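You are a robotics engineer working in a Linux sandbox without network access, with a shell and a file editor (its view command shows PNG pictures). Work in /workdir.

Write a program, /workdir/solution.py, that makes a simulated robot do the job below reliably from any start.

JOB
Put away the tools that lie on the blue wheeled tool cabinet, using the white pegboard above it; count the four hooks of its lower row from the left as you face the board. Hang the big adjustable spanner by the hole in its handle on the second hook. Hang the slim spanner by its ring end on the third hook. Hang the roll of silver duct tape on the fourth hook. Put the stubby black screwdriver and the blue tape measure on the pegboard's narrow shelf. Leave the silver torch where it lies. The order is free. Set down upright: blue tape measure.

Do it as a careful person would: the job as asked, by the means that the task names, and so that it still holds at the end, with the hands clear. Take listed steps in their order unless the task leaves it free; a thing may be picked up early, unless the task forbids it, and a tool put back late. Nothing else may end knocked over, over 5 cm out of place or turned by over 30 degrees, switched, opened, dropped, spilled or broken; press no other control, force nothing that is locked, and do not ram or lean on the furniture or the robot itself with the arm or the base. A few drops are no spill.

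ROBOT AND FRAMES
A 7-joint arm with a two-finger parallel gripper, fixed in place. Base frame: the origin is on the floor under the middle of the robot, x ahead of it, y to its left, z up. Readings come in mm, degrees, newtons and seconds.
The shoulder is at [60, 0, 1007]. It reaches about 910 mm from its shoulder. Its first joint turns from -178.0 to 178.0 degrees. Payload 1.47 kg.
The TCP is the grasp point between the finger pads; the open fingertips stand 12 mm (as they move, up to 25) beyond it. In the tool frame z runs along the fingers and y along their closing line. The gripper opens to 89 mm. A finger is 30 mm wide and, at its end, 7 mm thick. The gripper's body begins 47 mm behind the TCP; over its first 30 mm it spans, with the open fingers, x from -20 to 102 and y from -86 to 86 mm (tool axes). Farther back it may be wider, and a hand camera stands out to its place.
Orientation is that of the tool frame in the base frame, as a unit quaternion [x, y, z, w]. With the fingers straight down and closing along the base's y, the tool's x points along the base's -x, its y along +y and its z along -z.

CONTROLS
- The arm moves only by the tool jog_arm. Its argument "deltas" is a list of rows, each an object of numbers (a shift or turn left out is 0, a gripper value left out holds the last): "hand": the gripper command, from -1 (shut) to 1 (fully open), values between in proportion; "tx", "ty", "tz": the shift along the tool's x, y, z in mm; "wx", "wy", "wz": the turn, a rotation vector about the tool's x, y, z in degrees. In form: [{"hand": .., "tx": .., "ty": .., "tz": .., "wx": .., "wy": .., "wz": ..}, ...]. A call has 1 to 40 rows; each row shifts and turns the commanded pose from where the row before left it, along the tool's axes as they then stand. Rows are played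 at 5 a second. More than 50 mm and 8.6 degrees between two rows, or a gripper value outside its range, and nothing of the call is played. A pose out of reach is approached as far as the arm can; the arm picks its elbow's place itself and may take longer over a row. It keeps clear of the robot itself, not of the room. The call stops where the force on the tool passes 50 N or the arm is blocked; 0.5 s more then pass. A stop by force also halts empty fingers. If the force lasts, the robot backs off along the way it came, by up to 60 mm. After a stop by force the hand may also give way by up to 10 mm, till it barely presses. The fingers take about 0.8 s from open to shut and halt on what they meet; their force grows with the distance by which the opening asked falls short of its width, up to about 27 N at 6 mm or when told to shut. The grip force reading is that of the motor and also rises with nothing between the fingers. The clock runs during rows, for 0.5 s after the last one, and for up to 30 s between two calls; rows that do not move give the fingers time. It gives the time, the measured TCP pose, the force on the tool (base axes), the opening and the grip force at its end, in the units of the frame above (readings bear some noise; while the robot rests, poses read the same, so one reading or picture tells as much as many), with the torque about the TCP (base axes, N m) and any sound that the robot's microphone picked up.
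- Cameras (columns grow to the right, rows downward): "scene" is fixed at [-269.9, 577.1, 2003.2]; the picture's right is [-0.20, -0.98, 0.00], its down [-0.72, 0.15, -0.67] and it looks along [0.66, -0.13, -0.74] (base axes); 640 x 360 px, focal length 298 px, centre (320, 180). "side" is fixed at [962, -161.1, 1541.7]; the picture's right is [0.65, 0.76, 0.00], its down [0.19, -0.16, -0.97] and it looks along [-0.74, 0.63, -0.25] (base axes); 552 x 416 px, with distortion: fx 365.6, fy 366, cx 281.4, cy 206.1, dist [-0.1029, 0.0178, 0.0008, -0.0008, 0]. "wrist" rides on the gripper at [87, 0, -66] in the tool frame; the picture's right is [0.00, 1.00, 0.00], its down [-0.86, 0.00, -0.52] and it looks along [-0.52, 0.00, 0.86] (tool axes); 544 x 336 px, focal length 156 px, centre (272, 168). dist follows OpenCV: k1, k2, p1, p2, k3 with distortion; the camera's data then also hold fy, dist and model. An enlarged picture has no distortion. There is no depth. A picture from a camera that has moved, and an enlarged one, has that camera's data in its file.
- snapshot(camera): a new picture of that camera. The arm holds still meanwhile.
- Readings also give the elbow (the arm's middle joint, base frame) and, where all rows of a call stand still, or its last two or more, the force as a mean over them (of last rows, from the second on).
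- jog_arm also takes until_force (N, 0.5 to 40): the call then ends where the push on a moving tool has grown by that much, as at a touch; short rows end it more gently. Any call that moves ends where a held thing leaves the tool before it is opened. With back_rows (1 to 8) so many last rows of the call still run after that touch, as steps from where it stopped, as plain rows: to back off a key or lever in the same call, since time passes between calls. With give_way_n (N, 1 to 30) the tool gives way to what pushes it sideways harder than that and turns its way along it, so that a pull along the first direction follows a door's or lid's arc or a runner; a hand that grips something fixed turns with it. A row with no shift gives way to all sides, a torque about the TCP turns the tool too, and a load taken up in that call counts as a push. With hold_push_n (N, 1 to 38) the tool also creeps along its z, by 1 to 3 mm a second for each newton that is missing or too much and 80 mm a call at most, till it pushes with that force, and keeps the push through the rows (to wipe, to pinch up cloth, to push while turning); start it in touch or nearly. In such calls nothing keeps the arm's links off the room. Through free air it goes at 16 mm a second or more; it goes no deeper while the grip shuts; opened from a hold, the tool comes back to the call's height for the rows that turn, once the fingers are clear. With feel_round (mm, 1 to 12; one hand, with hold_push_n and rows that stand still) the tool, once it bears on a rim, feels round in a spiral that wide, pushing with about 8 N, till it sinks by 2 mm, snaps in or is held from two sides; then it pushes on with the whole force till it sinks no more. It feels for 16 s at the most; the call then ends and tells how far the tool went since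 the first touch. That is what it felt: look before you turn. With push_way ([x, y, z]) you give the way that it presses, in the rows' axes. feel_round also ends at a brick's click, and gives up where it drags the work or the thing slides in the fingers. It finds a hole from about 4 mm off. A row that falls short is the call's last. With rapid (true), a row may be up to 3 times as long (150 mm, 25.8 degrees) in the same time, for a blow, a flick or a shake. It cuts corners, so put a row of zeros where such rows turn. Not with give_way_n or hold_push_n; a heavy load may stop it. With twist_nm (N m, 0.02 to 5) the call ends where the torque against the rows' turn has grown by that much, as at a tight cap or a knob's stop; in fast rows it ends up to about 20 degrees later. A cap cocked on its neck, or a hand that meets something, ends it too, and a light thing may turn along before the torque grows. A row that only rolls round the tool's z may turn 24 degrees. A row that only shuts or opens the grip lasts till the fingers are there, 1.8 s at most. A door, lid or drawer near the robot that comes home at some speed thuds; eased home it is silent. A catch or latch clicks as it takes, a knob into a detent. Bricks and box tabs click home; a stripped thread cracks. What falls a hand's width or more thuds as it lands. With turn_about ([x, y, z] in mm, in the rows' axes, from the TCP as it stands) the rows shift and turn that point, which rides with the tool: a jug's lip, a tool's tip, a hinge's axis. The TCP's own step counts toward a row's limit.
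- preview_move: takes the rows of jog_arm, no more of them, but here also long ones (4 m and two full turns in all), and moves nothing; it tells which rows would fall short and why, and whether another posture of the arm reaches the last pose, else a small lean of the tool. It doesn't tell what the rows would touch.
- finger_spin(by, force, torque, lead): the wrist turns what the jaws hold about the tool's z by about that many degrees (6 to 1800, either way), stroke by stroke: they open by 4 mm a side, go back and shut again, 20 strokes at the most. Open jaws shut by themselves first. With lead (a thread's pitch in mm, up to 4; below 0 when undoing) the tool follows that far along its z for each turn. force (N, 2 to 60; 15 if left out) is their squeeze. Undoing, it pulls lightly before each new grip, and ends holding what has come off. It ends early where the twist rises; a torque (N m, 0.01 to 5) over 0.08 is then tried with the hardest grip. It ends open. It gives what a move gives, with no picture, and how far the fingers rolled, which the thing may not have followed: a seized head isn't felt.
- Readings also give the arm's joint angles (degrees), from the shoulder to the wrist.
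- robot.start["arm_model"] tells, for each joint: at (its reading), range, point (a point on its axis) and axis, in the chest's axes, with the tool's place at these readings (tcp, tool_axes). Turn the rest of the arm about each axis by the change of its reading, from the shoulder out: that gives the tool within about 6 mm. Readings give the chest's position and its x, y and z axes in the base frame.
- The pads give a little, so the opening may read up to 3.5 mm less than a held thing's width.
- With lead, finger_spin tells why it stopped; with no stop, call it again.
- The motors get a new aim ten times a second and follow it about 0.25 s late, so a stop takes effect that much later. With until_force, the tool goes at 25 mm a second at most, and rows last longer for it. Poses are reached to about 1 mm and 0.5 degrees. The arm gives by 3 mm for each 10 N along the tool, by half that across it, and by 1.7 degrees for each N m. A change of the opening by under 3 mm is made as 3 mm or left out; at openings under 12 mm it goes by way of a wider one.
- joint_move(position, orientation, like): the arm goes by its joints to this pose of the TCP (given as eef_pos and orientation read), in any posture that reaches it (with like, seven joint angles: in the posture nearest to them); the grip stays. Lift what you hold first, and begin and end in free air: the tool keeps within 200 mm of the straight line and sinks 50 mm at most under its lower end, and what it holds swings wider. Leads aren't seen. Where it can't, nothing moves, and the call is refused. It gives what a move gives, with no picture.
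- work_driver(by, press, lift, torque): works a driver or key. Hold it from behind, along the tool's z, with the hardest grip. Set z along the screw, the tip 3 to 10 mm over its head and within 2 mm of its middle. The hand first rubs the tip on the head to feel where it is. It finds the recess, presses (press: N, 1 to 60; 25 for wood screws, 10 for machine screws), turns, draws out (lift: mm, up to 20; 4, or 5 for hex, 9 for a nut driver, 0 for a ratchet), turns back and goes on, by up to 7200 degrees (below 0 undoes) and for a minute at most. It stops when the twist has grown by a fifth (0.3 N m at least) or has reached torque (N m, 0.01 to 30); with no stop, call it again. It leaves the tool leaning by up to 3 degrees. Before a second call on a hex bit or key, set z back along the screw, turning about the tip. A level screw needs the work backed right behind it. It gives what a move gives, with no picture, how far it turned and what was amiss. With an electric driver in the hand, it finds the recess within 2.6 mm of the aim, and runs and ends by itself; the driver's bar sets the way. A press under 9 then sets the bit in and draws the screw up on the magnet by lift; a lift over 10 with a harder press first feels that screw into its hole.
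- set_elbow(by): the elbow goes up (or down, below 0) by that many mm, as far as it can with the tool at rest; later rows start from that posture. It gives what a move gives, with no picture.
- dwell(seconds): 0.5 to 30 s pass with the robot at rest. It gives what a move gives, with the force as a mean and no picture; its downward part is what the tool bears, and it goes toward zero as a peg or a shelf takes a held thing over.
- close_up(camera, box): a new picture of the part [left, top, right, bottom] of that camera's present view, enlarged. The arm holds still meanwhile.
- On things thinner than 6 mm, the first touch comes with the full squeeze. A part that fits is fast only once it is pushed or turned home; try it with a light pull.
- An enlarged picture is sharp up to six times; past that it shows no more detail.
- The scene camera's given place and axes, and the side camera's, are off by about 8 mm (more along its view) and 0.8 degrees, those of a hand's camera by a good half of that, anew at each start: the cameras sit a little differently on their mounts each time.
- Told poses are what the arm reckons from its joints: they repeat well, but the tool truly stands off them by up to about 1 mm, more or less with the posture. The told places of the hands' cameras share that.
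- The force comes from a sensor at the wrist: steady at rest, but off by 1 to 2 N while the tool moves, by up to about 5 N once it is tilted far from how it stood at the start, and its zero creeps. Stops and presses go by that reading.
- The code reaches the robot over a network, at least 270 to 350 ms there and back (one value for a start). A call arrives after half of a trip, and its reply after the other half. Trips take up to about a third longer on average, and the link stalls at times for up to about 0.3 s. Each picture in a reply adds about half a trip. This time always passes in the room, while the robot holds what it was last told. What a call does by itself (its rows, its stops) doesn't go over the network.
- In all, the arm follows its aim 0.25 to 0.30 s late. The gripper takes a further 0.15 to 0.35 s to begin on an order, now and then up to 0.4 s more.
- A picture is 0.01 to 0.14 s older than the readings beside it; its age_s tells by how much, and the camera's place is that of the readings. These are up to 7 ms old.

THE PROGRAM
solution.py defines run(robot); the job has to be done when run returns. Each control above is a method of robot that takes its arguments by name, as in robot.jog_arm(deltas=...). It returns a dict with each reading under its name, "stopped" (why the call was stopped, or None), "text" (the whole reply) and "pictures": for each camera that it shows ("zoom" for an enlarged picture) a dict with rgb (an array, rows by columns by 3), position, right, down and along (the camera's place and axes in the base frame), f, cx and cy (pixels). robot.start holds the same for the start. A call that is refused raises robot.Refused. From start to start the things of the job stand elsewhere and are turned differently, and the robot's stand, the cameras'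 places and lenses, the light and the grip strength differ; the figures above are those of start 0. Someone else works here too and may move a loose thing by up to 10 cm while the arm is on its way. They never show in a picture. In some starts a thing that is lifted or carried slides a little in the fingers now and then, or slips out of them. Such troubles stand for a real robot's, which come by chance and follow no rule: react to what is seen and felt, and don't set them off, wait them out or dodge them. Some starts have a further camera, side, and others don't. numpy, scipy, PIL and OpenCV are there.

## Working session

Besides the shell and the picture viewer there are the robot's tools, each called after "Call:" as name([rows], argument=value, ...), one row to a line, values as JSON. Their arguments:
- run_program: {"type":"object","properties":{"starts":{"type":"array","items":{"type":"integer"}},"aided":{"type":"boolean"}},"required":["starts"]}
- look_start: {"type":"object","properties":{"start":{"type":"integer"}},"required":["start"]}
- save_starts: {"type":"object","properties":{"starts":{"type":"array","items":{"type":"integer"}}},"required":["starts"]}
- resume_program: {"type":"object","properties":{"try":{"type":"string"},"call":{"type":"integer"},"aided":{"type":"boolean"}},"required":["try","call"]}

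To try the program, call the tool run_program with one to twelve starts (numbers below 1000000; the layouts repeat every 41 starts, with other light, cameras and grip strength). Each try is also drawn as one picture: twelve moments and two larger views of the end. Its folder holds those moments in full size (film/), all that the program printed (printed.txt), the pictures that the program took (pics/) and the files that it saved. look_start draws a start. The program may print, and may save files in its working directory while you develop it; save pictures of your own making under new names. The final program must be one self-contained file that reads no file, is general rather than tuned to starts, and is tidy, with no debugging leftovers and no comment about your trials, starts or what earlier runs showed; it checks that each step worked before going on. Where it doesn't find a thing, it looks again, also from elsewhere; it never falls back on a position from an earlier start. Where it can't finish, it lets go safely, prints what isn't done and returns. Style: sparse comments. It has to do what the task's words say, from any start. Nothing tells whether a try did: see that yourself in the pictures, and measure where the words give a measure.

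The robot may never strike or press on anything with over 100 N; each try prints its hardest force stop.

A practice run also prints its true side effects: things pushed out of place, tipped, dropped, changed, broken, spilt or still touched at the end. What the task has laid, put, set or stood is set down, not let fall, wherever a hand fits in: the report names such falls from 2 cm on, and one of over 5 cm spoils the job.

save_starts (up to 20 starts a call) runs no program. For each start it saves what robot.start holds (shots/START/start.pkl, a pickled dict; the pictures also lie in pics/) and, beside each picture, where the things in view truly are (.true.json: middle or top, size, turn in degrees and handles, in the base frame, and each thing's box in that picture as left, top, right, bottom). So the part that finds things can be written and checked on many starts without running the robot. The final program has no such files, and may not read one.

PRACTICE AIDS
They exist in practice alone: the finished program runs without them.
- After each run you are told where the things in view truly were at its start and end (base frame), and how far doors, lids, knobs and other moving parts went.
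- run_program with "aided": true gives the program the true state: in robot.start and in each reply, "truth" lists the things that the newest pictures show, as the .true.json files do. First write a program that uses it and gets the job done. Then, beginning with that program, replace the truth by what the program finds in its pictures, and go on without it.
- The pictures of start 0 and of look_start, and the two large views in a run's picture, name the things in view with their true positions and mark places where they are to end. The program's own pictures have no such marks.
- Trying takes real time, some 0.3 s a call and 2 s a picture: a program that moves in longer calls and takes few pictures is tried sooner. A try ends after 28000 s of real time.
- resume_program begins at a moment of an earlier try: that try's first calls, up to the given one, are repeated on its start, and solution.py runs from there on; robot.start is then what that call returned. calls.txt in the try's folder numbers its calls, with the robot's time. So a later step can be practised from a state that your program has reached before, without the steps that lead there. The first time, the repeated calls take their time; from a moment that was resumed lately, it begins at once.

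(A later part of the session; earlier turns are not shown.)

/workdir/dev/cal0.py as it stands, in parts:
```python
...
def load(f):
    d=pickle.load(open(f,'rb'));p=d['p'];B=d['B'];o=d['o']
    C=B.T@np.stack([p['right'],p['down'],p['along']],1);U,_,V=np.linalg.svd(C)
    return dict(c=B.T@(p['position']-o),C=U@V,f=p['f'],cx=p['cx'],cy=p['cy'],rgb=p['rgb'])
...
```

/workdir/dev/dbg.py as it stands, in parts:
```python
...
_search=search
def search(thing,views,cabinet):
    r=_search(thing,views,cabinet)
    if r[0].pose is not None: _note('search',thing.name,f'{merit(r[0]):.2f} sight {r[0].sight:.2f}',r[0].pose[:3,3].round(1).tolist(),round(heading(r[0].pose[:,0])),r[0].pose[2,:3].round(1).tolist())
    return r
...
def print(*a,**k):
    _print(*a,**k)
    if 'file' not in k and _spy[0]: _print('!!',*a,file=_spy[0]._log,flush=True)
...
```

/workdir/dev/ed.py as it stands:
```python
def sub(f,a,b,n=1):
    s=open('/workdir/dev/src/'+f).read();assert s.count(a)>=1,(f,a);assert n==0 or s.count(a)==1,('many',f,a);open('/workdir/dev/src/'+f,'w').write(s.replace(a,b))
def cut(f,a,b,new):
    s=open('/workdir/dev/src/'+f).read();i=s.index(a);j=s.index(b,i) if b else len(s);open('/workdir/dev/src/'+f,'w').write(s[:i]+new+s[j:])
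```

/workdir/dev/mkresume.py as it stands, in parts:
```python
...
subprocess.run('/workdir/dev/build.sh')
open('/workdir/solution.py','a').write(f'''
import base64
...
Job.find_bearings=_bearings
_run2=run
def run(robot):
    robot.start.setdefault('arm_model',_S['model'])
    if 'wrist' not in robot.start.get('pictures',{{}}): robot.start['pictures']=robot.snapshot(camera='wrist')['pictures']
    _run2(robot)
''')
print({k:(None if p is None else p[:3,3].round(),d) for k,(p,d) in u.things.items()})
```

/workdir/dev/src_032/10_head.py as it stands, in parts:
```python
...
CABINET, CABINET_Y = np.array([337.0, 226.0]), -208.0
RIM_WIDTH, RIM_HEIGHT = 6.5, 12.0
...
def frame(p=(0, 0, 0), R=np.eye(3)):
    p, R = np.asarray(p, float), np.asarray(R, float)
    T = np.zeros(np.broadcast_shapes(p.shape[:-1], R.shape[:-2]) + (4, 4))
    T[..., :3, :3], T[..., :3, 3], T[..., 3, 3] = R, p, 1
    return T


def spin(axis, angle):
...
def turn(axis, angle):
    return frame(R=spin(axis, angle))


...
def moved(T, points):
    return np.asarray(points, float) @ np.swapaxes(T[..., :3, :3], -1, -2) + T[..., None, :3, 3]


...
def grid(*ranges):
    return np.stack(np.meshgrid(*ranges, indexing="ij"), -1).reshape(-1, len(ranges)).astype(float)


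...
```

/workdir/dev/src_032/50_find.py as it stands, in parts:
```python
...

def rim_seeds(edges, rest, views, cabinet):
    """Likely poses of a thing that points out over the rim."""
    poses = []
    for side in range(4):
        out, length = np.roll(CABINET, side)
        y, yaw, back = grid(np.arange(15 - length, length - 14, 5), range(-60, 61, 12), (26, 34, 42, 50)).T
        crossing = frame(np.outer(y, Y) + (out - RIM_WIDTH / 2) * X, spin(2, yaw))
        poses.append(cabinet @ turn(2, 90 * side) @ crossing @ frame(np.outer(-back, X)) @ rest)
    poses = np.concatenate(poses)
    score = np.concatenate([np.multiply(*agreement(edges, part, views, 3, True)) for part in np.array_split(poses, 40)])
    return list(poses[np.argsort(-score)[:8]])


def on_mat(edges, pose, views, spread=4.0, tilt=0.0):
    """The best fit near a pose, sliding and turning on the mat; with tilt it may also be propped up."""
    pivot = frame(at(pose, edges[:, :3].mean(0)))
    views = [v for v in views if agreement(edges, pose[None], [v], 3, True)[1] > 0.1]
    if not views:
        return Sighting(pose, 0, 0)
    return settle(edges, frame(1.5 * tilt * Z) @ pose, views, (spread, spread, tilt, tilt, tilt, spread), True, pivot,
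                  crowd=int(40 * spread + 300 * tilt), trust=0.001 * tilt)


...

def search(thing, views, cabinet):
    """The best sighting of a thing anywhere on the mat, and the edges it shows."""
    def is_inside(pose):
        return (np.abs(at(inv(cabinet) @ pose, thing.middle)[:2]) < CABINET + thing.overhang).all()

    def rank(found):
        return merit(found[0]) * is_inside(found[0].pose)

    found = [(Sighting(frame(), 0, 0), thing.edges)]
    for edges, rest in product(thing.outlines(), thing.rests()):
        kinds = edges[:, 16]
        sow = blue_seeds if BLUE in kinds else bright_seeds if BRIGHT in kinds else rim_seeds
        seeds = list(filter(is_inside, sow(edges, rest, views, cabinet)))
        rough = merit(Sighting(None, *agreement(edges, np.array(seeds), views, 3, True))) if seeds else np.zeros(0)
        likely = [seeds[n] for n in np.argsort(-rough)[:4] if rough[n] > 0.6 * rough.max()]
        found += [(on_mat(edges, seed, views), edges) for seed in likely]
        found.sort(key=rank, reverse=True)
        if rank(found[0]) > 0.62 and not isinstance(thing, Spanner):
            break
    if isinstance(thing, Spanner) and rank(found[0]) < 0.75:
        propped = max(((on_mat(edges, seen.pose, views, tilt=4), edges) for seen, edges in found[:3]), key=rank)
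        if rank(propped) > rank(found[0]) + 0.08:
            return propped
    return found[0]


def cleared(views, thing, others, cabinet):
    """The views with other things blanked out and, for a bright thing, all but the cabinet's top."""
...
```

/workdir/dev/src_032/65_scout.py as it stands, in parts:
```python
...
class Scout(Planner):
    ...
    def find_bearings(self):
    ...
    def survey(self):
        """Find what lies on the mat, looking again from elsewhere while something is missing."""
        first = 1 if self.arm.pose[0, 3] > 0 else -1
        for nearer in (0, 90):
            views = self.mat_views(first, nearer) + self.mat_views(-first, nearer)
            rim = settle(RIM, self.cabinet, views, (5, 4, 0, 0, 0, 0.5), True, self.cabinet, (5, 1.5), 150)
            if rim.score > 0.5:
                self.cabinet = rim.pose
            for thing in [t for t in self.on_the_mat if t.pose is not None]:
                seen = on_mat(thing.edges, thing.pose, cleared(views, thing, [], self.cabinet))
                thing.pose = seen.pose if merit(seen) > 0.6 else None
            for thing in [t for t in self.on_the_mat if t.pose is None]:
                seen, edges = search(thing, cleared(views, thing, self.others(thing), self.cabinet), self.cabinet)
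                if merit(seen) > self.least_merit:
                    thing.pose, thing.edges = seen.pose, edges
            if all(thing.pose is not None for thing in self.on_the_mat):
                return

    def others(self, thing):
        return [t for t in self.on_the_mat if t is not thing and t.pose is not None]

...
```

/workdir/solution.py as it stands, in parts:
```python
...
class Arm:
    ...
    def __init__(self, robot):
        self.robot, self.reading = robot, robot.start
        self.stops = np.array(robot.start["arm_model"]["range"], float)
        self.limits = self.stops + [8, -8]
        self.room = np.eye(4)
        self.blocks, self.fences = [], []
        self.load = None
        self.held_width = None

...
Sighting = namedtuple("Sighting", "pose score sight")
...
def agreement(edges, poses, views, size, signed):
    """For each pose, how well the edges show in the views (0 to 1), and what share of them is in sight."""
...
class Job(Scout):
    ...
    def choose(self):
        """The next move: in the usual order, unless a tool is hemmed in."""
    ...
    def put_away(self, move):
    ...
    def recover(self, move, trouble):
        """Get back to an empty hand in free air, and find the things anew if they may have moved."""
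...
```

```bash
cd /workdir; cat dev/src/40_things.py; cat dev/src/35_edges.py
```

```text
# ---------------------------------------------------------------- the things

Grip = namedtuple("Grip", "pose width opening cost final")
SHELF_XS = 0, -35, 35, -205, 205


def hand_at(point, closing, approach):
    return frame(point, axes(approach, np.cross(closing, approach)))


def low_grip(x, floor, reach, width, lean, side):
    """A grip across a lying thing at x, with the fingertips' lowest corner on the floor given."""
    a = np.radians(lean)
    hand = hand_at((0, 0, 0), side * Y, (-np.sin(a), 0, -np.cos(a)))
    ahead = np.clip(reach / np.tan(2 * a), -15, 15) if lean else 0
    corner = 15 * np.sign(hand[2, 0]) if lean else 0
    return frame((x + ahead, 0, floor)) @ hand @ frame((corner, 0, -finger_tip(width)))


def both_sides(points, heights, count):
    return np.vstack([wall(side, heights, count, BRIGHT) for side in (points, np.array(points)[::-1] * (1, -1))])


def hook_bend(hook):
    return hook + (0, -HOOK_REACH, 0)


def onto_shelf(pose):
    return [frame((0, -90, 55)) @ pose, frame((0, 0, 32)) @ pose, pose]


class Thing:
    """A tool's shape in its own frame, and where it was last seen.

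    give is how it may shift and turn in the fingers, sags how far it may sink in them,
    and leeway how it may settle once it is let go. balked lists the hand poses that did not get it.
    """
    handy, symmetric, overhang = 0, False, -4
    give, sags = (7, 0.6, 7, 0.7, 10, 0.7), [0]

    def __init__(self):
        self.pose, self.placed, self.tries, self.balked = None, False, 0, []

    @property
    def telltale(self):
        """The part to look at while it is held."""
        return self.balls[:, :3]

    @property
    def middle(self):
        return self.edges[:, :3].mean(0)

    def outlines(self):
        return [type(self).edges]

    def rests(self):
        """The ways it may rest on the mat, before any shift or yaw."""
        return [frame((0, 0, MAT + self.height))]

    def blocks(self):
        found = []
        yaw = heading(self.pose[:, 0] if abs(self.pose[2, 0]) < 0.7 else self.pose[:, 1])
        for low, high, corner in self.boxes:
            points = moved(turn(2, -yaw) @ self.pose, grid(*zip(low, high)))
            part = block(points.min(0), points.max(0))
            part[:3], part[6], part[7] = spin(2, yaw) @ part[:3], yaw, corner * (self.pose[2, 2] > 0.9)
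            found.append(part)
        return found


class Spanner(Thing):
    """Its frame lies in the hole, with x along the handle."""
    telltale = np.array([(-8, 0, 0), (55, 0, 0)])
    leeway, overhang = (1.5, 1.5, 4, 4, 3, 2), 15

    def outlines(self):
        return [type(self).edges, mirrored(type(self).edges)]

    def grips(self):
        return [Grip(low_grip(self.balance + shift, 0.5 - self.height, 5, self.width, lean, side), self.width, opening,
                     abs(lean - 20) * 1.5 + abs(shift) * 3 + (42 - opening) * 2, side > 0)
                for lean in range(-30, 51, 10) for shift in (0, -12, 10, -24) for side in (1, -1)
                for opening in (self.width + 22, self.width + 10)]

    def goals(self, hooks):
        """From where it shows against the mat: over the hook's tip, round the bend and down the shank."""
        bend = hook_bend(hooks[self.hook])
        found = []
        for tilt in (58, 50, 42):
            stations = [((0, -180, -125), 95), (TIP_WAY * (TIP_LENGTH + 22), tilt), (TIP_WAY * 7, tilt),
                        ((0, 0, 1), 34), ((0, 8, 0), self.end_tilt + 3), ((0, self.end_depth, -1), self.end_tilt)]
            found.append(([frame(bend + p, spin(0, -a) @ axes(-Y, -Z)) for p, a in stations], (58 - tilt) * 4))
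        return found


class BigSpanner(Spanner):
    name, hook = "adjustable spanner", 1
    height, width, balance, play, end_depth, end_tilt = 4.5, 22.0, 101.0, 3.2, 9, 13
    boxes = [((-12, -13, -4.5), (135, 13, 5), 0), ((128, -29, -4.5), (196, 27, 11), 15)]
    balls = np.array([(x, 0, 0, 12) for x in range(0, 130, 18)]
                     + [(x, y, 3, 12) for x in (145, 165, 184) for y in (-17, 0, 15)], float)
    edges = np.vstack([
        wall(arc(5.5, 360, 0), (3.5, 3.5), 4, BRIGHT), wall(arc(11.7, 90, 270), (2.5, 0), 4, BRIGHT),
        both_sides([(0, -11.5), (30, -10.9), (60, -10.5), (90, -10.5), (108, -11.3), (124, -13.3)], (2.5, 0), 8),
        wall([(139.5, -17.3), (153.5, -22.3), (161.5, -27.3), (171.5, -28.3), (190.5, -13.3)], (9, 2), 3, BRIGHT),
        wall([(190.5, -13.3), (165.5, -3.3), (168.5, 6.7), (195.5, -1.3)], (9, 9), 2, BRIGHT),
        wall([(195.5, 2), (188.5, 16.7), (183.5, 20.7), (160.5, 26.7), (141.5, 23.7), (133.5, 20.7)],
             (9, 2), 4, BRIGHT)])


class SlimSpanner(Spanner):
    name, hook = "slim spanner", 2
    height, width, balance, play, end_depth, end_tilt = 4.0, 13.0, 82.0, 4.7, 20, 3
    boxes = [((-11, -11, -4), (140, 11, 5), 0), ((133, -15, -4), (165, 15, 5), 10)]
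    balls = np.array([(x, 0, 0, 11) for x in range(0, 140, 17)] + [(150, 0, 0, 15)], float)
    edges = np.vstack([
        wall(arc(7, 360, 0), (4, 4), 4, BRIGHT), wall(arc(10.8, 50, 310), (4, 2), 5, BRIGHT),
        both_sides([(12, -7.5), (20, -6.8), (45, -6.6), (90, -7.2), (118, -8), (134, -9.8)], (1, 0), 8),
        wall([(140, -11), (149, -14.5), (157, -13), (163, -6)], (2, 0), 2, BRIGHT),
        wall([(162, -3.5), (149, -6), (145, 0), (147, 6), (159, 10)], (2, 2), 2, BRIGHT),
        wall([(158, 13), (150, 15.5), (142, 14.5), (136, 10.5)], (2, 0), 2, BRIGHT)])


class DuctTape(Thing):
    name, hook, height, symmetric = "duct tape", 3, 24.0, True
    give, leeway = (7, 0.6, 7, 8, 10, 3), (3, 3, 4, 4, 4, 0)
    boxes = [((-58, -58, -24), (58, 58, 24), 58)]
    balls = np.array([(*(spin(2, a) @ (47, 0, z)), 14) for a in range(0, 360, 24) for z in (-12, 12)])
    edges = np.vstack([wall(arc(57.5, 0, 360), (-24, 24), 12, BRIGHT),
                       wall(arc(38.5, 360, 0), (24, 24), 10, BRIGHT, 1)])

    def grips(self):
        found = []
        for around, lean, side in grid(range(0, 360, 15), range(-40, 41, 10), (1, -1)):
            approach = spin(0, lean) @ -Z
            hand = hand_at(np.array([46.5, 0, 12]) - approach * (8 + abs(lean) / 6), side * X, approach)
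            found.append(Grip(turn(2, around) @ hand, 22, 48, abs(lean) * 4, abs(lean) <= 20))
        return found

    def goals(self, hooks):
        x, _, z = hooks[self.hook]
        found = []
        for roll in range(0, 360, 15):
            R = spin(0, 90) @ spin(2, roll)
            found.append(([frame((x, y, z + up), R) for y, up in ((-150, 5), (-72, 5), (-56, -16), (-56, -34))], 0))
        return found


class ShelfThing(Thing):
    leeway = (7, 7, 2, 1, 3, 10)

    def goals(self, hooks):
        """Places on the shelf, clear of where the spanners hang."""
        found = []
        for yaw in self.shelf_yaws:
            balls = carried(turn(2, yaw), self.balls)
            low, high = (balls[:, :2] - balls[:, 3:]).min(0), (balls[:, :2] + balls[:, 3:]).max(0)
            for x, y in grid(SHELF_XS, (0, -8, 8)):
                play = (SHELF_DEPTH - high[1] + low[1]) / 2 - abs(y)
                aside = min(abs(x - hooks[n][0]) for n in (1, 2)) - (high[0] - low[0]) / 2
                if play > 2 and aside > 35:
                    cost = max(14 - play, 0) * self.fussy + abs(y) + max(55 - aside, 0) * 2
                    cost += (abs(x) > 100) * self.outer
                    for roll, pitch in self.cants:
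                        R = spin(2, yaw) @ spin(1, pitch) @ spin(0, roll)
                        T = frame((*((x, SHELF_Y + y) - (low + high) / 2), SHELF_Z + self.height), R)
                        found.append((onto_shelf(T), cost + 2 * abs(roll) + 3 * abs(pitch)))
        return found


class Screwdriver(ShelfThing):
    name, height, fussy, outer, handy = "screwdriver", 16.5, 5, 30, 180
    shelf_yaws = [side * a + b for a in (20, 32, 42, 48, 53) for side in (1, -1) for b in (0, 180)]
    cants = grid((0, -13, 13), (0, -8, 8))
    boxes = [((-22, -18, -16.5), (36, 18, 17), 5), ((30, -4, -4), (73, 4, 4), 0)]
    balls = np.array([(x, 0, 0, r) for x, r in ((-7, 16.5), (6, 16.5), (22, 14), (45, 4), (58, 4), (69, 3))])
    body = np.vstack([lathe([(-18, 16), (-10, 17.5), (8, 17.5), (21, 13.5), (29, 14.5)], 4, BLACK),
                      lathe([(58, 2.8), (66, 2.3)], 1, BLACK), wall([(32, -10), (32, 10)], (9, 0), 1, BLACK),
                      wall([(-20, 10), (-22, 0), (-20, -10)], (8, -8), 2, BLACK)])
    edges = np.vstack([body, lathe([(35, 2.8), (55, 2.8)], 3, BRIGHT)])

    def outlines(self):
        """Its blade may stick out over the cabinet's rim."""
        return super().outlines() + [np.vstack([self.body, lathe([(35, 2.8), (55, 2.8)], 3, PALE)])]

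    def grips(self):
        square = [Grip(low_grip(2, 6.5 - self.height, 10, 35, lean, side), 35, opening,
                       abs(lean) * 0.3 + (62 - opening) * 3, True)
                  for lean in range(-70, 71, 10) for side in (1, -1) for opening in (62, 48)]
        return square + [Grip(turn(0, roll) @ low_grip(2, -6.5, 6.5, 35, lean, side), 35, 47, 150 + abs(lean), False)
                         for roll, lean, side in grid((-18, 18), range(-30, 31, 15), (1, -1))]

    def goals(self, hooks):
        """Where the hand has no room to lean aside, the blade may lie on the shelf's lip."""
        found = super().goals(hooks)
        for x, yaw, pitch in grid(SHELF_XS, (-70, -90, -110), (0, 6)):
            T = frame((x, -35, SHELF_Z + self.height + 1), spin(2, yaw) @ spin(1, pitch))
            found.append((onto_shelf(T), 250 + pitch))
        return found


class TapeMeasure(ShelfThing):
    name, height, fussy, outer = "tape measure", 33.5, 10, 0
    shelf_yaws, cants = range(0, 360, 10), [(0, 0)]
    give, sags = (3.5, 0.6, 3.5, 0.7, 6, 0.7), [0, 10, 20, 30]
    boxes = [((-36, -16, -33.5), (36, 16, 33.5), 3)]
    balls = np.array([(x, y, z, 9) for x, z in ((-27, -24), (0, -24), (27, -24), (-26, 2), (26, 2), (-15, 20), (15, 20))
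                      for y in (-7, 7)], float)
    case = [(35.5, -32), (35, -12), *arc(34.8, 0, 180, (-0.3, -0.3)), (-35, -32), (35.5, -32)]
    flank = np.vstack([wall(case, (-15.5, 15.5), 14, ANY, 1),
                       wall(arc(26.5, 0, 360, (-1.5, 1.8)), (16, 19), 9, BLUE, -1)])
    label_side = placed(turn(0, 90), np.vstack([flank, label(oblong(-21.5, 17.5, -10.7, 13), 17.5, 4, DARK)]))
    clip_side = mirrored(placed(turn(0, 90), np.vstack([flank, label(oblong(-11, 11, -18, 27.3), 20, 4, BRIGHT)])))
    button = placed(frame((-1.5, 0, 0)) @ turn(1, 41.5), wall(arc(1, 0, 360) * (10, 8.5), (35.2, 37.5), 4, BLUE, -1))
    edges = np.vstack([label_side, clip_side, button, crest(-0.3, -0.3, 34.8, 1, -1), crest(-0.3, -0.3, 34.8, -1, 1),
                       crest(34.5, -31, 1.5, 1, 1), crest(-34, -31, 1.5, -1, -1)])

    def rests(self):
        return super().rests() + [frame((0, 0, MAT + 16), spin(2, a) @ spin(0, a)) for a in (90, -90)]

    def grips(self):
        """By its flanks; the grips off its middle or across it only serve to move it or stand it up."""
        found = []
        for lean, side in grid(range(-90, 91, 10), (1, -1)):
            approach = spin(1, lean) @ -Z
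            found += [Grip(hand_at(up * Z - 8 * approach, side * Y, approach), 30, opening,
                           abs(lean) * 0.3 + (60 - opening) * 3 + 2 * up, True)
                      for opening in (60, 46) for up in (0, 11)]
            found += [Grip(hand_at((x, 0, up) - 8 * approach, side * Y, approach), 30, 46, 200, False)
                      for x, up in ((-15, 0), (15, 0), (-11, 13), (11, 13), (0, 19))]
            approach = spin(0, lean * 0.6) @ -Z
            found += [Grip(hand_at(up * Z - 3 * approach, side * X, approach), 71, OPEN, 80 + 2 * up, False)
                      for up in (-5, 2, 8)]
        for rest, (yaw, x, width) in product(self.rests()[1:], ((0, -6, 71), (90, 0, 68))):
            for lean, side, floor in grid(range(-70, 71, 10), (1, -1), (3, 13)):
                hand = inv(rest) @ turn(2, yaw) @ low_grip(x, MAT + floor, 10, width, lean, side)
                found.append(Grip(hand, width, OPEN, 60 + 5 * floor, False))
        return found


class Torch(Thing):
    name, height = "torch", 22.0
    boxes = [((-84, -17, -22), (35, 17, 17), 0), ((30, -23, -22), (84, 23, 23), 0)]
    edges = np.vstack([lathe([(-80, 15), (22, 15), (46, 22), (80, 22)], 8, BRIGHT),
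                       wall([(-83, 10), (-83, -10)], (9, 0), 1, BRIGHT),
                       wall([(83, -14), (83, 14)], (15, 0), 1, BRIGHT)])


# ---------------------------------------------------------------- fitting shapes to pictures

# An edge sample is a row: two points (the one farther out makes the outline), the edge's tangent and outward
# normal, a radius, the way it must face to be seen, and its kind. Four samples in a row make one stretch.
# By its kind the inside is darker, brighter or bluer than the outside, or black or pale against anything.
DARK, ANY, BRIGHT, BLUE, BLACK, PALE = range(-1, 5)
Sighting = namedtuple("Sighting", "pose score sight")


def along(points, count):
    points = np.asarray(points, float)
    run = np.r_[0, np.cumsum(np.linalg.norm(np.diff(points, axis=0), axis=1))]
    marks = (np.arange(4 * count) + 0.5) / (4 * count) * run[-1]
    spot = [np.stack([np.interp(marks + d, run, p) for p in points.T], 1) for d in (-0.7, 0, 0.7)]
    return spot[1], unit(spot[2] - spot[0])


def samples(a, b, tangent, normal, radius, facing, kind):
    columns = a, b, tangent, normal, np.reshape(radius, (-1, 1)), facing, [kind]
    return np.hstack([np.broadcast_to(c, (len(a), np.shape(c)[-1])) for c in columns]).astype(np.float32)


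def wall(points, heights, count, kind, rim=0):
    """The side of an outline that has the material on its left.

    With rim it is hidden from below, and seen edge-on it shows its upper (1) or lower (-1) rim.
    """
    spots, tangent = along(np.c_[points, np.zeros(len(points))], count)
    normal = np.cross(tangent, Z)
    return samples(spots + heights[0] * Z, spots + heights[1] * Z, tangent, normal + rim * 0.25 * Z, 0,
                   abs(rim) * unit(Z + normal / 3), kind)


def label(points, height, count, kind):
    """The edge of a flat patch, which only shows well from above."""
    edges = wall(points, (height, height), count, kind)
    edges[:, 13:16] = 0.2 * Z
    return edges


def crest(x, z, radius, side, facing):
    """Where a face that is rounded about y turns out of sight."""
    spots, _ = along([(x, -11, z), (x, 11, z)], 2)
    return samples(spots, spots, Y, side * X, radius, facing * X, ANY)


def arc(radius, first, last, middle=(0, 0)):
    a = np.radians(np.linspace(first, last, 40))
    return np.stack([np.cos(a), np.sin(a)], 1) * radius + middle


def oblong(left, right, bottom, top):
    return [(left, bottom), (right, bottom), (right, top), (left, top), (left, bottom)]


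def lathe(profile, count, kind):
    """Both sides of a body of revolution about x."""
    spots, _ = along(profile, count)
    axis = np.outer(spots[:, 0], X)
    return np.vstack([samples(axis, axis, X, s * Y, spots[:, 1], 0 * Z, kind) for s in (1, -1)])


def rod(a, b, radius, count):
    way = np.subtract(b, a, dtype=float)
    T = frame(a, axes(np.cross(way, X), way))
    return placed(T, lathe([(0, radius), (np.linalg.norm(way), radius)], count, DARK))


def placed(T, edges):
    edges = edges.copy()
    for i in (0, 3, 6, 9, 13):
        edges[:, i:i + 3] = edges[:, i:i + 3] @ T[:3, :3].T + (i < 6) * T[:3, 3]
    return edges


def mirrored(edges):
    return placed(np.diag([1, -1, 1, 1]), edges)


def outline(edges, poses, view, size):
    """Pixels just inside and outside of each edge at each pose, and how well the edge faces the camera."""
    camera = (inv(poses) @ view.pose).astype(np.float32)
    eye, R = camera[:, None, :3, 3], camera[:, :3, :3]
    a, b = edges[:, :3] - eye, edges[:, 3:6] - eye
    ray = unit(a)
    out = np.cross(edges[:, 6:9], ray)
    seen = np.clip(np.linalg.norm(out, axis=-1) * 4 - 1, 0, 1)
    if edges[:, 13:16].any():
        seen *= np.where(edges[:, 13:16].any(1), np.clip(-5 * (ray * edges[:, 13:16]).sum(-1) - 0.3, 0, 1), 1)
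    out = unit(out) * np.where((out * edges[:, 9:12]).sum(-1, keepdims=True) < 0, -1, 1).astype(np.float32)
    spot = (np.where((b * out).sum(-1, keepdims=True) > 0, b, a) + edges[:, 12:13] * out) @ R
    step = size * out @ R
    inside, outside = ((view.centre + view.f * p[..., :2] / np.maximum(p[..., 2:], 1)).astype(np.float32)
                       for p in (spot - step, spot + step))
    return inside, outside, seen * (spot[..., 2] > 10)


def agreement(edges, poses, views, size, signed):
    """For each pose, how well the edges show in the views (0 to 1), and what share of them is in sight."""
    total, weight, sight = 0, 1e-3, 0
    kind = edges[::4, 16] * np.isin(edges[::4, 16], (DARK, BRIGHT, BLUE) if signed else BLUE)
    grey = (edges[:, 16] >= BLACK) | (kind.repeat(4) == BRIGHT)
    limit, slope = (np.select([edges[:, 16] == BLACK, edges[:, 16] == PALE], values, 0.4).astype(np.float32)
                    for values in (np.log([180, 80]), (-0.4, 0.4)))
    contrast = np.select([kind == BRIGHT, kind == DARK], [0.5, 0.3], 0.16)
    full = np.stack([contrast, np.full(len(kind), 0.15)], 1).repeat(4, 0)
    for view in views:
        scale = view.f / np.linalg.norm(at(poses[0], edges[0, :3]) - view.eye)
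        pixels = max(size * scale, 0.9)
        inside, outside, facing = outline(edges, poses, view, pixels / scale)
        image = view.tones(pixels / 2)
        inside, outside = (cv2.remap(image, p, None, cv2.INTER_LINEAR) for p in (inside, outside))
        seen = facing * (inside[..., 2] > 0.99) * (outside[..., 2] > 0.99)
        step = np.tanh((inside - outside)[..., :2] / full)
        step[..., 0] *= np.clip(np.minimum((inside[..., 0] - limit) / slope, 2 - 10 * inside[..., 1] * grey), 0, 1)
        step = (np.where(kind.repeat(4) == BLUE, step[..., 1], step[..., 0]) * seen).reshape(len(poses), -1, 4).sum(2)
        total = total + np.where(kind == ANY, np.abs(step), step * np.sign(kind)).sum(1)
        weight, sight = weight + seen.sum(1), np.maximum(sight, seen.sum(1) / (facing.sum(1) + 1))
    return total / (weight + 0.1 * len(edges)), sight


def settle(edges, start, views, spread, signed, pivot=np.eye(4), sizes=(3.0, 0.6), crowd=600, trust=0.0):
    """Search about a pose, by the given spread in the pivot's axes, for the best fit: that pose and its score."""
    spread, keep = np.array(spread, float), 24
    tries = rng.normal(size=(crowd, 6))
    tries[0] = 0
    for n, size in enumerate(np.geomspace(*sizes, 14)):
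        poses = pivot @ twist(tries * spread) @ inv(pivot) @ start
        score = agreement(edges, poses, views, size, signed)[0] - trust * (tries ** 2).sum(1)
        order = np.argsort(-score)[:keep]
        best = tries[order]
        a, b, c = (rng.random((3, 130)) ** 1.5 * keep).astype(int)
        tries = np.vstack([best, best[a] + 0.6 * (best[b] - best[c]) + rng.normal(size=(130, 6)) * 0.25 * 0.75 ** n])
    pose = poses[order[0]]
    score, sight = agreement(edges, pose[None], views, max(1.2, sizes[1]), signed)
    return Sighting(pose, float(score[0]), float(sight[0]))


def refit(edges, pose, views, spread, signed, pivot, margin, shifts=(np.eye(4),)):
    """The fit right at a pose, unless one farther off is better by a margin."""
    near = settle(edges, pose, views, np.minimum(spread, 0.5), signed, pivot, (1.5, 0.6), 100, 0.01)
    far = max((settle(edges, S @ pose, views, spread, signed, S @ pivot, crowd=1200, trust=0.006) for S in shifts),
              key=lambda seen: seen.score)
    return far if far.score > near.score + margin else near
```

Call:
save_starts(starts=[40])

```text
shots/40: start.pkl, pics/000_scene.true.json, pics/000_wrist.true.json, pics/000_side.true.json
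```

```bash
cd /workdir/dev; cat lib.py; cat t_search.py; cat ed.py; ls; cat src/30_eyes.py | head -120
```

```text
import glob,pickle,json,os,sys,time
exec(''.join(open(f).read() for f in sorted(glob.glob('/workdir/dev/src/*.py'))))
np.set_printoptions(precision=2,suppress=True,linewidth=170)
def truth_of(s):
    th={}
    for f in glob.glob(f'/workdir/shots/{s%41}/pics/*.true.json'):
        for t in json.load(open(f))['things']:
            if 'size' in t: th[t['name']]=t
    return th
def true_room(th):
    sh=th['pegboard shelf'];R=spin(2,sh['yaw']);o=np.array(sh['top'])*[1,1,0]
    if R[:,1]@o<0:R=spin(2,sh['yaw']+180)
    return frame(o+R[:,1]*48.7,R)
def load_view(d):
    v=View.__new__(View);v.__dict__.update(d);v.rgb=v.rgb.astype(np.float32);v.free=v.free.astype(np.float32);v.blurred={};v.free[max(int(v.centre[1]+BODY_SLOPE*v.f),0):]=0;return v
def montage(ims,cols,name='/workdir/view/m.png',sc=1):
    h=max(i.shape[0] for i in ims);w=max(i.shape[1] for i in ims);rows=(len(ims)+cols-1)//cols
    M=np.zeros((rows*h,cols*w,3),np.uint8)
    for k,i in enumerate(ims): M[k//cols*h:k//cols*h+i.shape[0],k%cols*w:k%cols*w+i.shape[1]]=np.clip(i,0,255)
    if sc!=1: M=cv2.resize(M,None,fx=sc,fy=sc,interpolation=cv2.INTER_AREA)
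    cv2.imwrite(name,M[...,::-1])
def datasets():
    for f in sorted(glob.glob('/workdir/runs/*/data.pkl')):
        s=int(f.split('start')[1].split('/')[0]);d=pickle.load(open(f,'rb'))
        for k in ('cal','hooks','survey','close'): d[k]=[load_view(v) for v in d.get(k,[])]
        yield s,d
TRUE={'adjustable spanner':('adjustable spanner',(-91.5,1.3)),'slim spanner':('spanner',(-77,-1)),'duct tape':('duct tape',(0,0)),'screwdriver':('stubby screwdriver',(-26,0)),'tape measure':('tape measure',(0,0)),'torch':('torch',(0,0))}
def true_pose(thing,th,room):
    nm,off=TRUE[thing.name]
    t=[v for k,v in th.items() if k==nm or (nm=='torch' and nm in k)]
    if not t: return None
    t=t[0]
    return inv(room)@frame((*t['centre'][:2],MAT+thing.height),spin(2,t['yaw']))@frame((*off,0))
def truth_of(s):
    th={}
    for f in glob.glob(f'/workdir/shots/{s%41}/pics/*.true.json'):
        for t in json.load(open(f))['things']:
            if 'size' in t and not (t['name']=='spanner' and t['centre'][2]<950): th[t['name']]=t
    return th
class Fake:
    def __init__(s,n): s.start=pickle.load(open(f'/workdir/shots/{n}/start.pkl','rb'))

def overlay(view,edges,T,sc=2,crop=True,size=0.01,color=(255,0,0),im=None):
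    if im is None: im=cv2.resize(view.rgb*(0.6+0.4*view.free[...,None]),None,fx=sc,fy=sc,interpolation=cv2.INTER_CUBIC).clip(0,255).astype(np.uint8)
    i,o,seen=outline(edges,T[None],view,size);p=(i[0]+0.5)*sc-0.5
    for q,s in zip(p,seen[0]):
        if s>0.3 and np.abs(q).max()<1e4: cv2.circle(im,(int(q[0]*8),int(q[1]*8)),9,color,-1,cv2.LINE_AA,3)
    if crop:
        lo=np.clip(p.min(0)-25,0,None).astype(int);hi=(p.max(0)+25).astype(int);im=im[lo[1]:max(hi[1],lo[1]+5),lo[0]:max(hi[0],lo[0]+5)]
    return im
def fitbox(im,w,h):
    if im.size==0: return np.zeros((h,w,3),np.uint8)
    k=min(w/im.shape[1],h/im.shape[0]);return cv2.resize(im,None,fx=k*0.999,fy=k*0.999,interpolation=cv2.INTER_AREA if k<1 else cv2.INTER_CUBIC)

def load_log(run):
    L=pickle.load(open(glob.glob(f'/workdir/runs/{run}*/log.pkl')[0],'rb'))
    for d in L['views']:
        v=View.__new__(View);v.__dict__.update(d);v.rgb=cv2.imdecode(d['png'],1).astype(np.float32);v.free=cv2.imdecode(d['free'],0).astype(np.float32);v.blurred={}
        v.th={t['name']:t for t in (d['truth'] or []) if 'size' in t and not (t['name']=='spanner' and t['centre'][2]<950)}
        d['v']=v
    L['V']=[d['v'] for d in L['views']]
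    return L
def true_centre(v,name):
    t=v.th.get(TRUE[name][0]);return None if t is None else at(inv(v.room),t['centre'])
# usage: t_search.py RUN [ids of first views]; replays the searches of surveys, other things at their true/known places
exec(open('/workdir/dev/lib.py').read())
def surveys(L):
    V=[v for v in L['V'] if v.where[1].startswith('mat_views')]
    return [V[i:i+6] for i in range(0,len(V)-5,6)]
def replay(views,names=None,absent=False):
    v=views[-1];J=Job(Fake(0));out=[]
    rim=settle(RIM,v.cabinet,views,(5,4,0,0,0,0.5),True,v.cabinet,(5,1.5),150);cab=rim.pose
    found=[]
    for t in J.things:
        cs=[c for u in views if (c:=true_centre(u,t.name)) is not None];c=cs[-1] if cs else None
        here=c is not None and c[2]<1100
        if not here and not absent: continue
        t0=time.time();seen,edges=search(t,cleared(views,t,found,cab),cab)
        if merit(seen)>0.48 and here: t.pose,t.edges=seen.pose,edges;found.append(t)
        tr=[u.th[TRUE[t.name][0]] for u in views if TRUE[t.name][0] in u.th]
        err=np.linalg.norm(at(seen.pose,(-TRUE[t.name][1][0],0,0))[:2]-c[:2]) if here else -1
        dy=((heading(seen.pose[:,0])+heading(v.room[:,0])-tr[-1]['yaw']+180)%360-180)*(not t.symmetric) if here else 0
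        out.append(f"{t.name[:4]}{'' if here else '(absent)'} {merit(seen):.2f}/{seen.sight:.1f} e{err:.0f} y{dy:.0f} t{np.degrees(np.arcsin(seen.pose[2,0])):.0f} {time.time()-t0:.0f}s")
    return out
if __name__=='__main__':
    run=sys.argv[1];L=load_log(run+'/../'+run) if '_' in run else None
    S=surveys(L);print([s[0].id for s in S])
    for s in S:
        if len(sys.argv)==2 or str(s[0].id) in sys.argv[2:]: print(s[0].id,' | '.join(replay(s,absent=True)),flush=True)
def sub(f,a,b,n=1):
    s=open('/workdir/dev/src/'+f).read();assert s.count(a)>=1,(f,a);assert n==0 or s.count(a)==1,('many',f,a);open('/workdir/dev/src/'+f,'w').write(s.replace(a,b))
def cut(f,a,b,new):
    s=open('/workdir/dev/src/'+f).read();i=s.index(a);j=s.index(b,i) if b else len(s);open('/workdir/dev/src/'+f,'w').write(s[:i]+new+s[j:])
build.sh
cal0.py
collect.py
dbg.py
ed.py
elbows.py
ex1.py
ex2.py
ex3.py
exlib.py
exp1.py
exp2.py
exph.py
final_032.py
fits.py
ik.pkl
kin.py
lib.py
meas.py
meas2.py
mkresume.py
mont.py
shots.py
slides.py
spy.py
src
src_017
src_020
src_021
src_023
src_026
src_028
src_029
src_032
summ.py
t_abs2.py
t_absent.py
t_bench.py
t_blue.py
t_cab.py
t_conf.py
t_dbg.py
t_duct.py
t_falls.py
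t_fit.py
t_gap.py
t_hang.py
t_hold.py
t_hold_fn.py
t_hook.py
t_ik.py
t_ik2.py
t_ik3.py
t_lie2.py
t_lower.py
t_lying.py
t_map.py
t_pick.py
t_plan.py
t_prof.py
t_prop.py
t_rim.py
t_room.py
t_route.py
t_scr.py
t_search.py
t_show.py
t_slide.py
t_slip.py
t_sp.py
t_sp2.py
t_stuck.py
t_survey.py
t_tm.py
t_tm2.py
t_tm3.py
t_tm4.py
t_tm5.py
t_tmp.py
tm_views.pkl
x0.npy
zero.py
# ---------------------------------------------------------------- pictures

HAND_CAMERA = frame((87, 0, -66), axes((-0.5176, 0, 0.8556), Y))
BODY_SLOPE = 0.76


class View:
    """A picture and its camera's pose in the room."""

    def __init__(self, picture, room=np.eye(4), mount=np.eye(4)):
        self.rgb = np.asarray(picture["rgb"], np.float32)
        self.f, self.centre = picture["f"], np.array([picture["cx"], picture["cy"]]) - 0.5
        self.told = frame(picture["position"], axes(picture["along"], np.array(picture["right"], float)))
        self.pose = inv(room) @ self.told @ mount
        self.free = np.ones(self.rgb.shape[:2], np.float32)
        self.blurred = {}

    @property
    def eye(self):
        return self.pose[:3, 3]

    def project(self, points):
        p = (points - self.eye) @ self.pose[:3, :3]
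        return self.centre + self.f * p[..., :2] / np.maximum(p[..., 2:], 1e-2)

    def rays(self, pixels):
        return np.c_[(pixels - self.centre) / self.f, np.ones(len(pixels))]

    def hits(self, pixels, height, floor):
        """Where the pixels' rays come down to a height, as x and y of a frame on the floor."""
        T = inv(floor) @ self.pose
        rays = self.rays(pixels) @ T[:3, :3].T
        return T[:2, 3] + rays[:, :2] * (height - T[2, 3]) / np.minimum(rays[:, 2:], -1e-3)

    def hide(self, balls):
        for ball in balls:
            depth = (ball[:3] - self.eye) @ self.pose[:3, 2]
            if depth > ball[3] + 15:
                stretch = np.linalg.norm(ball[:3] - self.eye) / depth
                middle = tuple(int(v) for v in self.project(ball[:3]))
                cv2.circle(self.free, middle, int(self.f * (ball[3] + 2) * stretch / depth), 0, -1)

    def tones(self, blur):
        """Log brightness, blueness and the free area, blurred by about that many pixels."""
        blur = 2 ** (np.round(2 * np.log2(max(blur, 0.6))) / 2)
        if blur not in self.blurred:
            rgb = cv2.GaussianBlur(self.rgb, (0, 0), blur)
            self.blurred[blur] = np.dstack([np.log(rgb.mean(2) + 10), blueness(rgb), self.free])
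        return self.blurred[blur]

    def flat(self, plane, half, scale, image=None):
        """The picture laid onto a plane's x and y; also where it is valid."""
        x, y = (np.arange(-h, h + 1e-6, scale) for h in half)
        points = plane[:3, 3] + x[None, :, None] * plane[:3, 0] + y[:, None, None] * plane[:3, 1]
        pixels = self.project(points).astype(np.float32)
        image = self.rgb if image is None else image
        return (cv2.remap(image, pixels, None, cv2.INTER_LINEAR, borderMode=cv2.BORDER_REPLICATE),
                cv2.remap(self.free, pixels, None, cv2.INTER_LINEAR) > 0.99)


def blueness(rgb):
    return (rgb[..., 2] - rgb[..., 0]) / (rgb[..., 2] + rgb[..., 0] + 25)


def aimed(eye, target, up=Z, roll=0.0, raise_by=15.0):
    """A tool pose whose camera sees the target somewhat above the fingers."""
    way = np.subtract(target, eye, dtype=float)
    return frame(eye, axes(way, np.cross(way, up))) @ turn(2, roll) @ turn(0, -raise_by) @ inv(HAND_CAMERA)


class Eyes:
    def __init__(self, arm):
        self.arm, self.mount = arm, np.eye(4)

    def look(self, points=None, mask_hand=True):
        """A picture of the hand's camera, enlarged to hold the points."""
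        arm, whole = self.arm, self.arm.robot.start["pictures"]["wrist"]
        size = np.array(whole["rgb"].shape[1::-1], float)
        zoom = 1.0
        if points is not None:
            p = moved(inv(arm.pose @ HAND_CAMERA), points)
            pixels = np.clip([whole["cx"], whole["cy"]] + whole["f"] * p[:, :2] / np.maximum(p[:, 2:], 1), 0, size)
            low, high = pixels.min(0), pixels.max(0)
            zoom = min(6.0, (size / (high - low + 4)).min())
        if zoom > 1.1:
            half = size / zoom / 2
            middle = np.clip((low + high) / 2, half, size - half)
            box = np.round(np.r_[middle - half, middle + half]).astype(int).tolist()
            picture = arm.robot.close_up(camera="wrist", box=box)["pictures"]["zoom"]
        else:
            picture = arm.robot.snapshot(camera="wrist")["pictures"]["wrist"]
        view = View(picture, arm.room, self.mount)
        if mask_hand:
            view.hide(carried(arm.pose, hand_balls(arm.width)))
        view.free[max(int(view.centre[1] + BODY_SLOPE * view.f), 0):] = 0
        return view


def find_cabinet(view, near, reach, scale, yaws):
    """The blue rim around the dark mat, searched about a frame: its pose and a score."""
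    half = np.array([reach, reach])
    rgb, seen = view.flat(near @ frame((0, 0, MAT + RIM_HEIGHT)), half, scale)
    blue = (np.clip(blueness(rgb) * 5, 0, 1) * seen).astype(np.float32)
    dark = (rgb.mean(2) < 0.42 * np.percentile(view.rgb.mean(2), 80)) * (1 - blue) * seen
    steps = np.arange(-440, 441, scale)
    spots = np.stack(np.meshgrid(steps, steps), -1)

    def match(yaw):
        out = (np.abs(spots @ spin(2, yaw)[:2, :2]) - CABINET).max(-1)

        def band(middle, width):
            weight = np.exp(-((out - middle) / width) ** 2)
            return (weight / weight.sum()).astype(np.float32)

        score = (cv2.filter2D(blue, -1, band(-5, 7) - band(-30, 12), borderType=cv2.BORDER_CONSTANT)
                 + cv2.filter2D(dark, -1, band(-35, 18) - band(20, 14), borderType=cv2.BORDER_CONSTANT))
        row, column = np.unravel_index(score.argmax(), score.shape)
        return float(score.max()), yaw, np.array([column, row]) * scale - half

    best = max((match(yaw) for yaw in yaws), key=lambda m: m[0])
```

```bash
cd /workdir/dev; cat src/10_head.py | sed -n 1,140p; sed -n 50,64p ../runs/032_start40/calls.txt; ls ../runs/031_start138; grep -n "def run" -A40 ../runs/031_start138/solution.py | tail -50
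```

```text
"""Put the tools on the cabinet away on the pegboard.

Work is done in a room frame: x runs right along the board, y into the board
(its face is y = 0) and z up from the floor. Lengths are in mm, angles in degrees.
"""
import copy
from collections import namedtuple
from contextlib import suppress
from itertools import product

import cv2
import numpy as np
from scipy import ndimage
from scipy.optimize import least_squares
from scipy.spatial.transform import Rotation

X, Y, Z = np.eye(3)
inv = np.linalg.inv
rng = np.random.default_rng(0)

MAT = 960.0
CABINET, CABINET_Y = np.array([337.0, 226.0]), -208.0
RIM_WIDTH, RIM_HEIGHT = 6.5, 12.0
PEG_PITCH = 25.4
SHELF_Y, SHELF_Z, SHELF_DEPTH = -47.0, 1228.0, 86.0
HOOK_XS = PEG_PITCH * np.array([-14.5, -4.5, 4.5, 14.5])
HOOK_REACH, HOOK_RISE, TIP_LENGTH = 74.0, 9.8, 19.5
TIP_WAY = np.array([0, -0.438, 0.899])


class Trouble(Exception):
    """A step did not work out."""


class Lost(Trouble):
    """The carried thing has left the fingers."""


class Regrip(Trouble):
    """The carried thing has to be laid down and taken anew."""


class Moved(Trouble):
    """The things on the mat are not where they were seen."""


# ---------------------------------------------------------------- geometry

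def unit(v):
    v = np.asarray(v, float)
    return v / np.maximum(np.linalg.norm(v, axis=-1, keepdims=True), 1e-9)


def frame(p=(0, 0, 0), R=np.eye(3)):
    p, R = np.asarray(p, float), np.asarray(R, float)
    T = np.zeros(np.broadcast_shapes(p.shape[:-1], R.shape[:-2]) + (4, 4))
    T[..., :3, :3], T[..., :3, 3], T[..., 3, 3] = R, p, 1
    return T


def spin(axis, angle):
    a = np.radians(angle)
    i, j = (axis + 1) % 3, (axis + 2) % 3
    R = np.zeros(np.shape(a) + (3, 3))
    R[..., axis, axis] = 1
    R[..., i, i] = R[..., j, j] = np.cos(a)
    R[..., j, i], R[..., i, j] = np.sin(a), -np.sin(a)
    return R


def turn(axis, angle):
    return frame(R=spin(axis, angle))


def twist(v):
    """Frames from rows of a shift and a rotation vector."""
    v = np.asarray(v, float)
    return frame(v[..., :3], Rotation.from_rotvec(v[..., 3:], degrees=True).as_matrix())


def untwist(T):
    return np.r_[T[:3, 3], Rotation.from_matrix(T[:3, :3]).as_rotvec(degrees=True)]


def apart(A, B):
    """Distance and angle between two poses."""
    d = untwist(inv(A) @ B)
    return np.linalg.norm(d[:3]), np.linalg.norm(d[3:])


def axes(z, x):
    z = unit(z)
    x = unit(x - np.dot(x, z) * z)
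    return np.stack([x, np.cross(z, x), z], 1)


def moved(T, points):
    return np.asarray(points, float) @ np.swapaxes(T[..., :3, :3], -1, -2) + T[..., None, :3, 3]


def at(T, point):
    return T[..., :3, :3] @ np.asarray(point, float) + T[..., :3, 3]


def between(A, B, step, angle):
    """Poses from after A up to B, no more than a step or an angle apart."""
    d = untwist(inv(A) @ B)
    n = int(np.ceil(max(np.linalg.norm(d[:3]) / step, np.linalg.norm(d[3:]) / angle, 1e-6)))
    return list(A @ twist(np.arange(1, n + 1)[:, None] / n * d))


def heading(v):
    return np.degrees(np.arctan2(v[1], v[0]))


def grid(*ranges):
    return np.stack(np.meshgrid(*ranges, indexing="ij"), -1).reshape(-1, len(ranges)).astype(float)


def settled(T, rest):
    """A pose with the height and tilt of another, keeping its own place and yaw."""
    return frame((*T[:2, 3], rest[2, 3]), spin(2, heading(T[:3, :3] @ rest[0, :3])) @ rest[:3, :3])


def block(low, high):
    """An obstacle: middle, half sizes, yaw and corner radius in plan."""
    low, high = np.array(low, float), np.array(high, float)
    return np.r_[(low + high) / 2, (high - low) / 2, 0, 0]


def gaps(balls, blocks):
    """For each ball (x, y, z, radius), its distance from the nearest block."""
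    bx, by, bz, radius = np.moveaxis(balls, -1, 0).astype(np.float32, order="C")
    best = np.full_like(bx, 1e6)
    for x, y, z, hx, hy, hz, yaw, r in np.array(blocks, np.float32):
        c, s = np.cos(np.radians(yaw)), np.sin(np.radians(yaw))
        dx, dy = (c * (bx - x) + s * (by - y), c * (by - y) - s * (bx - x)) if yaw else (bx - x, by - y)
        plan = np.maximum(np.abs(dx) - (hx - r), 0) ** 2 + np.maximum(np.abs(dy) - (hy - r), 0) ** 2
        if r:
            plan = np.maximum(np.sqrt(plan) - r, 0) ** 2
50 131.5 s jog_arm
51 135.8 s jog_arm
52 136.2 s close_up
53 142.1 s jog_arm
54 142.5 s close_up
55 144.6 s jog_arm
56 147.8 s jog_arm
57 151.6 s jog_arm
58 153.6 s jog_arm
59 156.5 s jog_arm
60 156.9 s close_up
61 157.4 s close_up
62 158.0 s close_up
63 160.4 s jog_arm
64 160.8 s close_up
calls.txt
film
film.png
log.pkl
pics
printed.txt
solution.py
spy.txt
1905-import sys,pickle,time,traceback
1906-LOG={'views':[],'fits':[],'notes':[]};_spy=[None];_job=[None]
1907-def _where(n=2):
1908-    names=[];f=sys._getframe(n);thing=''
1909-    while f and f.f_code.co_name not in('work','run','_run'):
1910-        if not f.f_code.co_name.startswith(('<','_')): names.append(f.f_code.co_name)
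1911-        if not thing and isinstance(f.f_locals.get('other',f.f_locals.get('thing')),Thing): thing=f.f_locals.get('other',f.f_locals.get('thing')).name
1912-        f=f.f_back
1913-    return thing,'<'.join(names)
1914-def _note(*a):
1915-    print('#',*a,file=_spy[0]._log,flush=True)
1916-class Spy:
1917-    def __init__(s,robot,log): s._r=robot;s.start=robot.start;s.Refused=robot.Refused;s._log=log;s._last=robot.start;s._n=0;s._truth=None
1918-    def __getattr__(s,name):
1919-        f=getattr(s._r,name)
1920-        def call(**k):
1921-            s._n+=1
1922-            short={a:(np.round(b,1).tolist() if a in('position','like') else b) for a,b in k.items() if a not in('deltas','orientation')}
1923-            if 'deltas' in k: short['rows']=len(k['deltas']);short['sum']={a:round(sum(r.get(a,0) for r in k['deltas']),1) for a in k['deltas'][0]}
1924-            try: r=f(**k)
1925-            except s.Refused as e:
1926-                s._n-=1;print(name,short,'REFUSED',e,'from',s._last['joint angles'],file=s._log,flush=True);raise
1927-            s._truth=r.get('truth')
1928-            w='<'.join(x for x in _where()[1].split('<') if x not in('jog','call','take'))
1929-            if 'eef_pos' in r:
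1930-                s._last=r;extra=[l for l in r['text'].split('\n') if not l.startswith(('time','eef','orient','contact','wrist_t','width','finger_f','joint a','elbow','chest','mean','joints allow','truth'))]
1931-                room=_job[0].arm.room if _job[0] else np.eye(4)
1932-                print(s._n,'<'.join(w.split('<')[:2]),name,short,'->',r['time'],at(inv(room),r['eef_pos']).round(1).tolist(),np.round(r['joint angles']).astype(int).tolist(),'F',(room[:3,:3].T@r.get('mean force',r['contact_force'])).round(1).tolist(),'w',r['width'],r['stopped'],extra,file=s._log,flush=True)
1933-            else: print(s._n,name,short,file=s._log,flush=True)
1934-            return r
1935-        return call
--
1967:def run(robot):
1968-    _spy[0]=Spy(robot,open('spy.txt','w'));t0=time.time()
1969-    try: _run(_spy[0])
1970-    finally:
1971-        pickle.dump(LOG,open('log.pkl','wb'));_note('real',round(time.time()-t0),'cpu',round(time.process_time()))
1972-
1973-_seen=set();_deliver=Job.deliver;_set_down=Job.set_down;_survey=Job.survey;_fail=[0]
1974-def _d(self,thing,planned):
1975-    if thing.name not in _seen:
1976-        _seen.add(thing.name);self.present(thing,thing.goals(self.hooks),planned);_fail[0]=1;raise Regrip('injected')
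1977-    return _deliver(self,thing,planned)
1978-def _s(self,thing,planned=None):
1979-    if _fail[0]==1: _fail[0]=2 if len(_seen)==2 else 0;raise Trouble('injected in set_down')
1980-    return _set_down(self,thing,planned)
1981-def _v(self):
1982-    if _fail[0]==2: _fail[0]=0;raise Trouble('injected in survey')
1983-    return _survey(self)
1984-Job.deliver,Job.set_down,Job.survey=_d,_s,_v
```

```bash
cd /workdir/dev; python3 - <<'EOF'
from ed import *
cut('50_find.py','def rim_seeds','def on_mat','''def blade_seeds(others, edges, rest, views, cabinet):
    """Likely poses of a thing that points out over the rim or across another thing."""
    crossings = []
    for side in range(4):
        out, length = np.roll(CABINET, side)
        y, yaw = grid(np.arange(15 - length, length - 14, 5), range(-60, 61, 12)).T
        crossings.append(cabinet @ turn(2, 90 * side) @ frame(np.outer(y, Y) + (out - RIM_WIDTH / 2) * X, spin(2, yaw)))
    for other in others:
        x, yaw = grid(np.arange(other.edges[:, 0].min(), other.edges[:, 0].max(), 5), range(0, 360, 12)).T
        crossings.append(frame(moved(other.pose, np.outer(x, X)) * (1, 1, 0), spin(2, yaw)))
    poses = np.concatenate([np.concatenate(crossings) @ frame(-back * X) @ rest for back in (26, 34, 42, 50)])
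    score = np.concatenate([np.multiply(*agreement(edges, part, views, 3, True)) for part in np.array_split(poses, 60)])
    return list(poses[np.argsort(-score)[:8]])


''')
sub('50_find.py','def search(thing, views, cabinet):','def search(thing, views, others, cabinet):')
sub('50_find.py','''    found = [(Sighting(frame(), 0, 0), thing.edges)]
''','''    views = cleared(views, thing, others, cabinet)
    found = [(Sighting(frame(), 0, 0), thing.edges)]
''')
sub('50_find.py','else rim_seeds','else partial(blade_seeds, others)')
sub('10_head.py','from itertools import product','from functools import partial\nfrom itertools import product')
sub('65_scout.py','search(thing, cleared(views, thing, self.others(thing), self.cabinet), self.cabinet)','search(thing, views, self.others(thing), self.cabinet)')
s=open('dbg.py').read()
s=s.replace('def search(thing,views,cabinet):\n    r=_search(thing,views,cabinet)','def search(thing,views,others,cabinet):\n    r=_search(thing,views,others,cabinet)')
open('dbg.py','w').write(s)
s=open('t_search.py').read()
s=s.replace('search(t,cleared(views,t,found,cab),cab)','search(t,views,found,cab)')
open('t_search.py','w').write(s)
EOF
./build.sh; python3 - <<'EOF'
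import pickle,base64
m=pickle.load(open('/workdir/shots/40/start.pkl','rb'))['arm_model']
open('/workdir/solution.py','a').write(f'''
_run2=run
def _work(self):
    self.find_bearings();self.survey()
    for k in range(3):
        move=self.choose()
        try: self.put_away(move);return
        except Trouble as t: print(move.thing.name,t);self.recover(move,t)
Job.work=_work
def run(robot):
    robot.start.setdefault('arm_model',{m!r})
    if 'wrist' not in robot.start.get('pictures',{{}}): robot.start['pictures']=robot.snapshot(camera='wrist')['pictures']
    _run2(robot)
''')
EOF
```

```text
1975 ../solution.py
```

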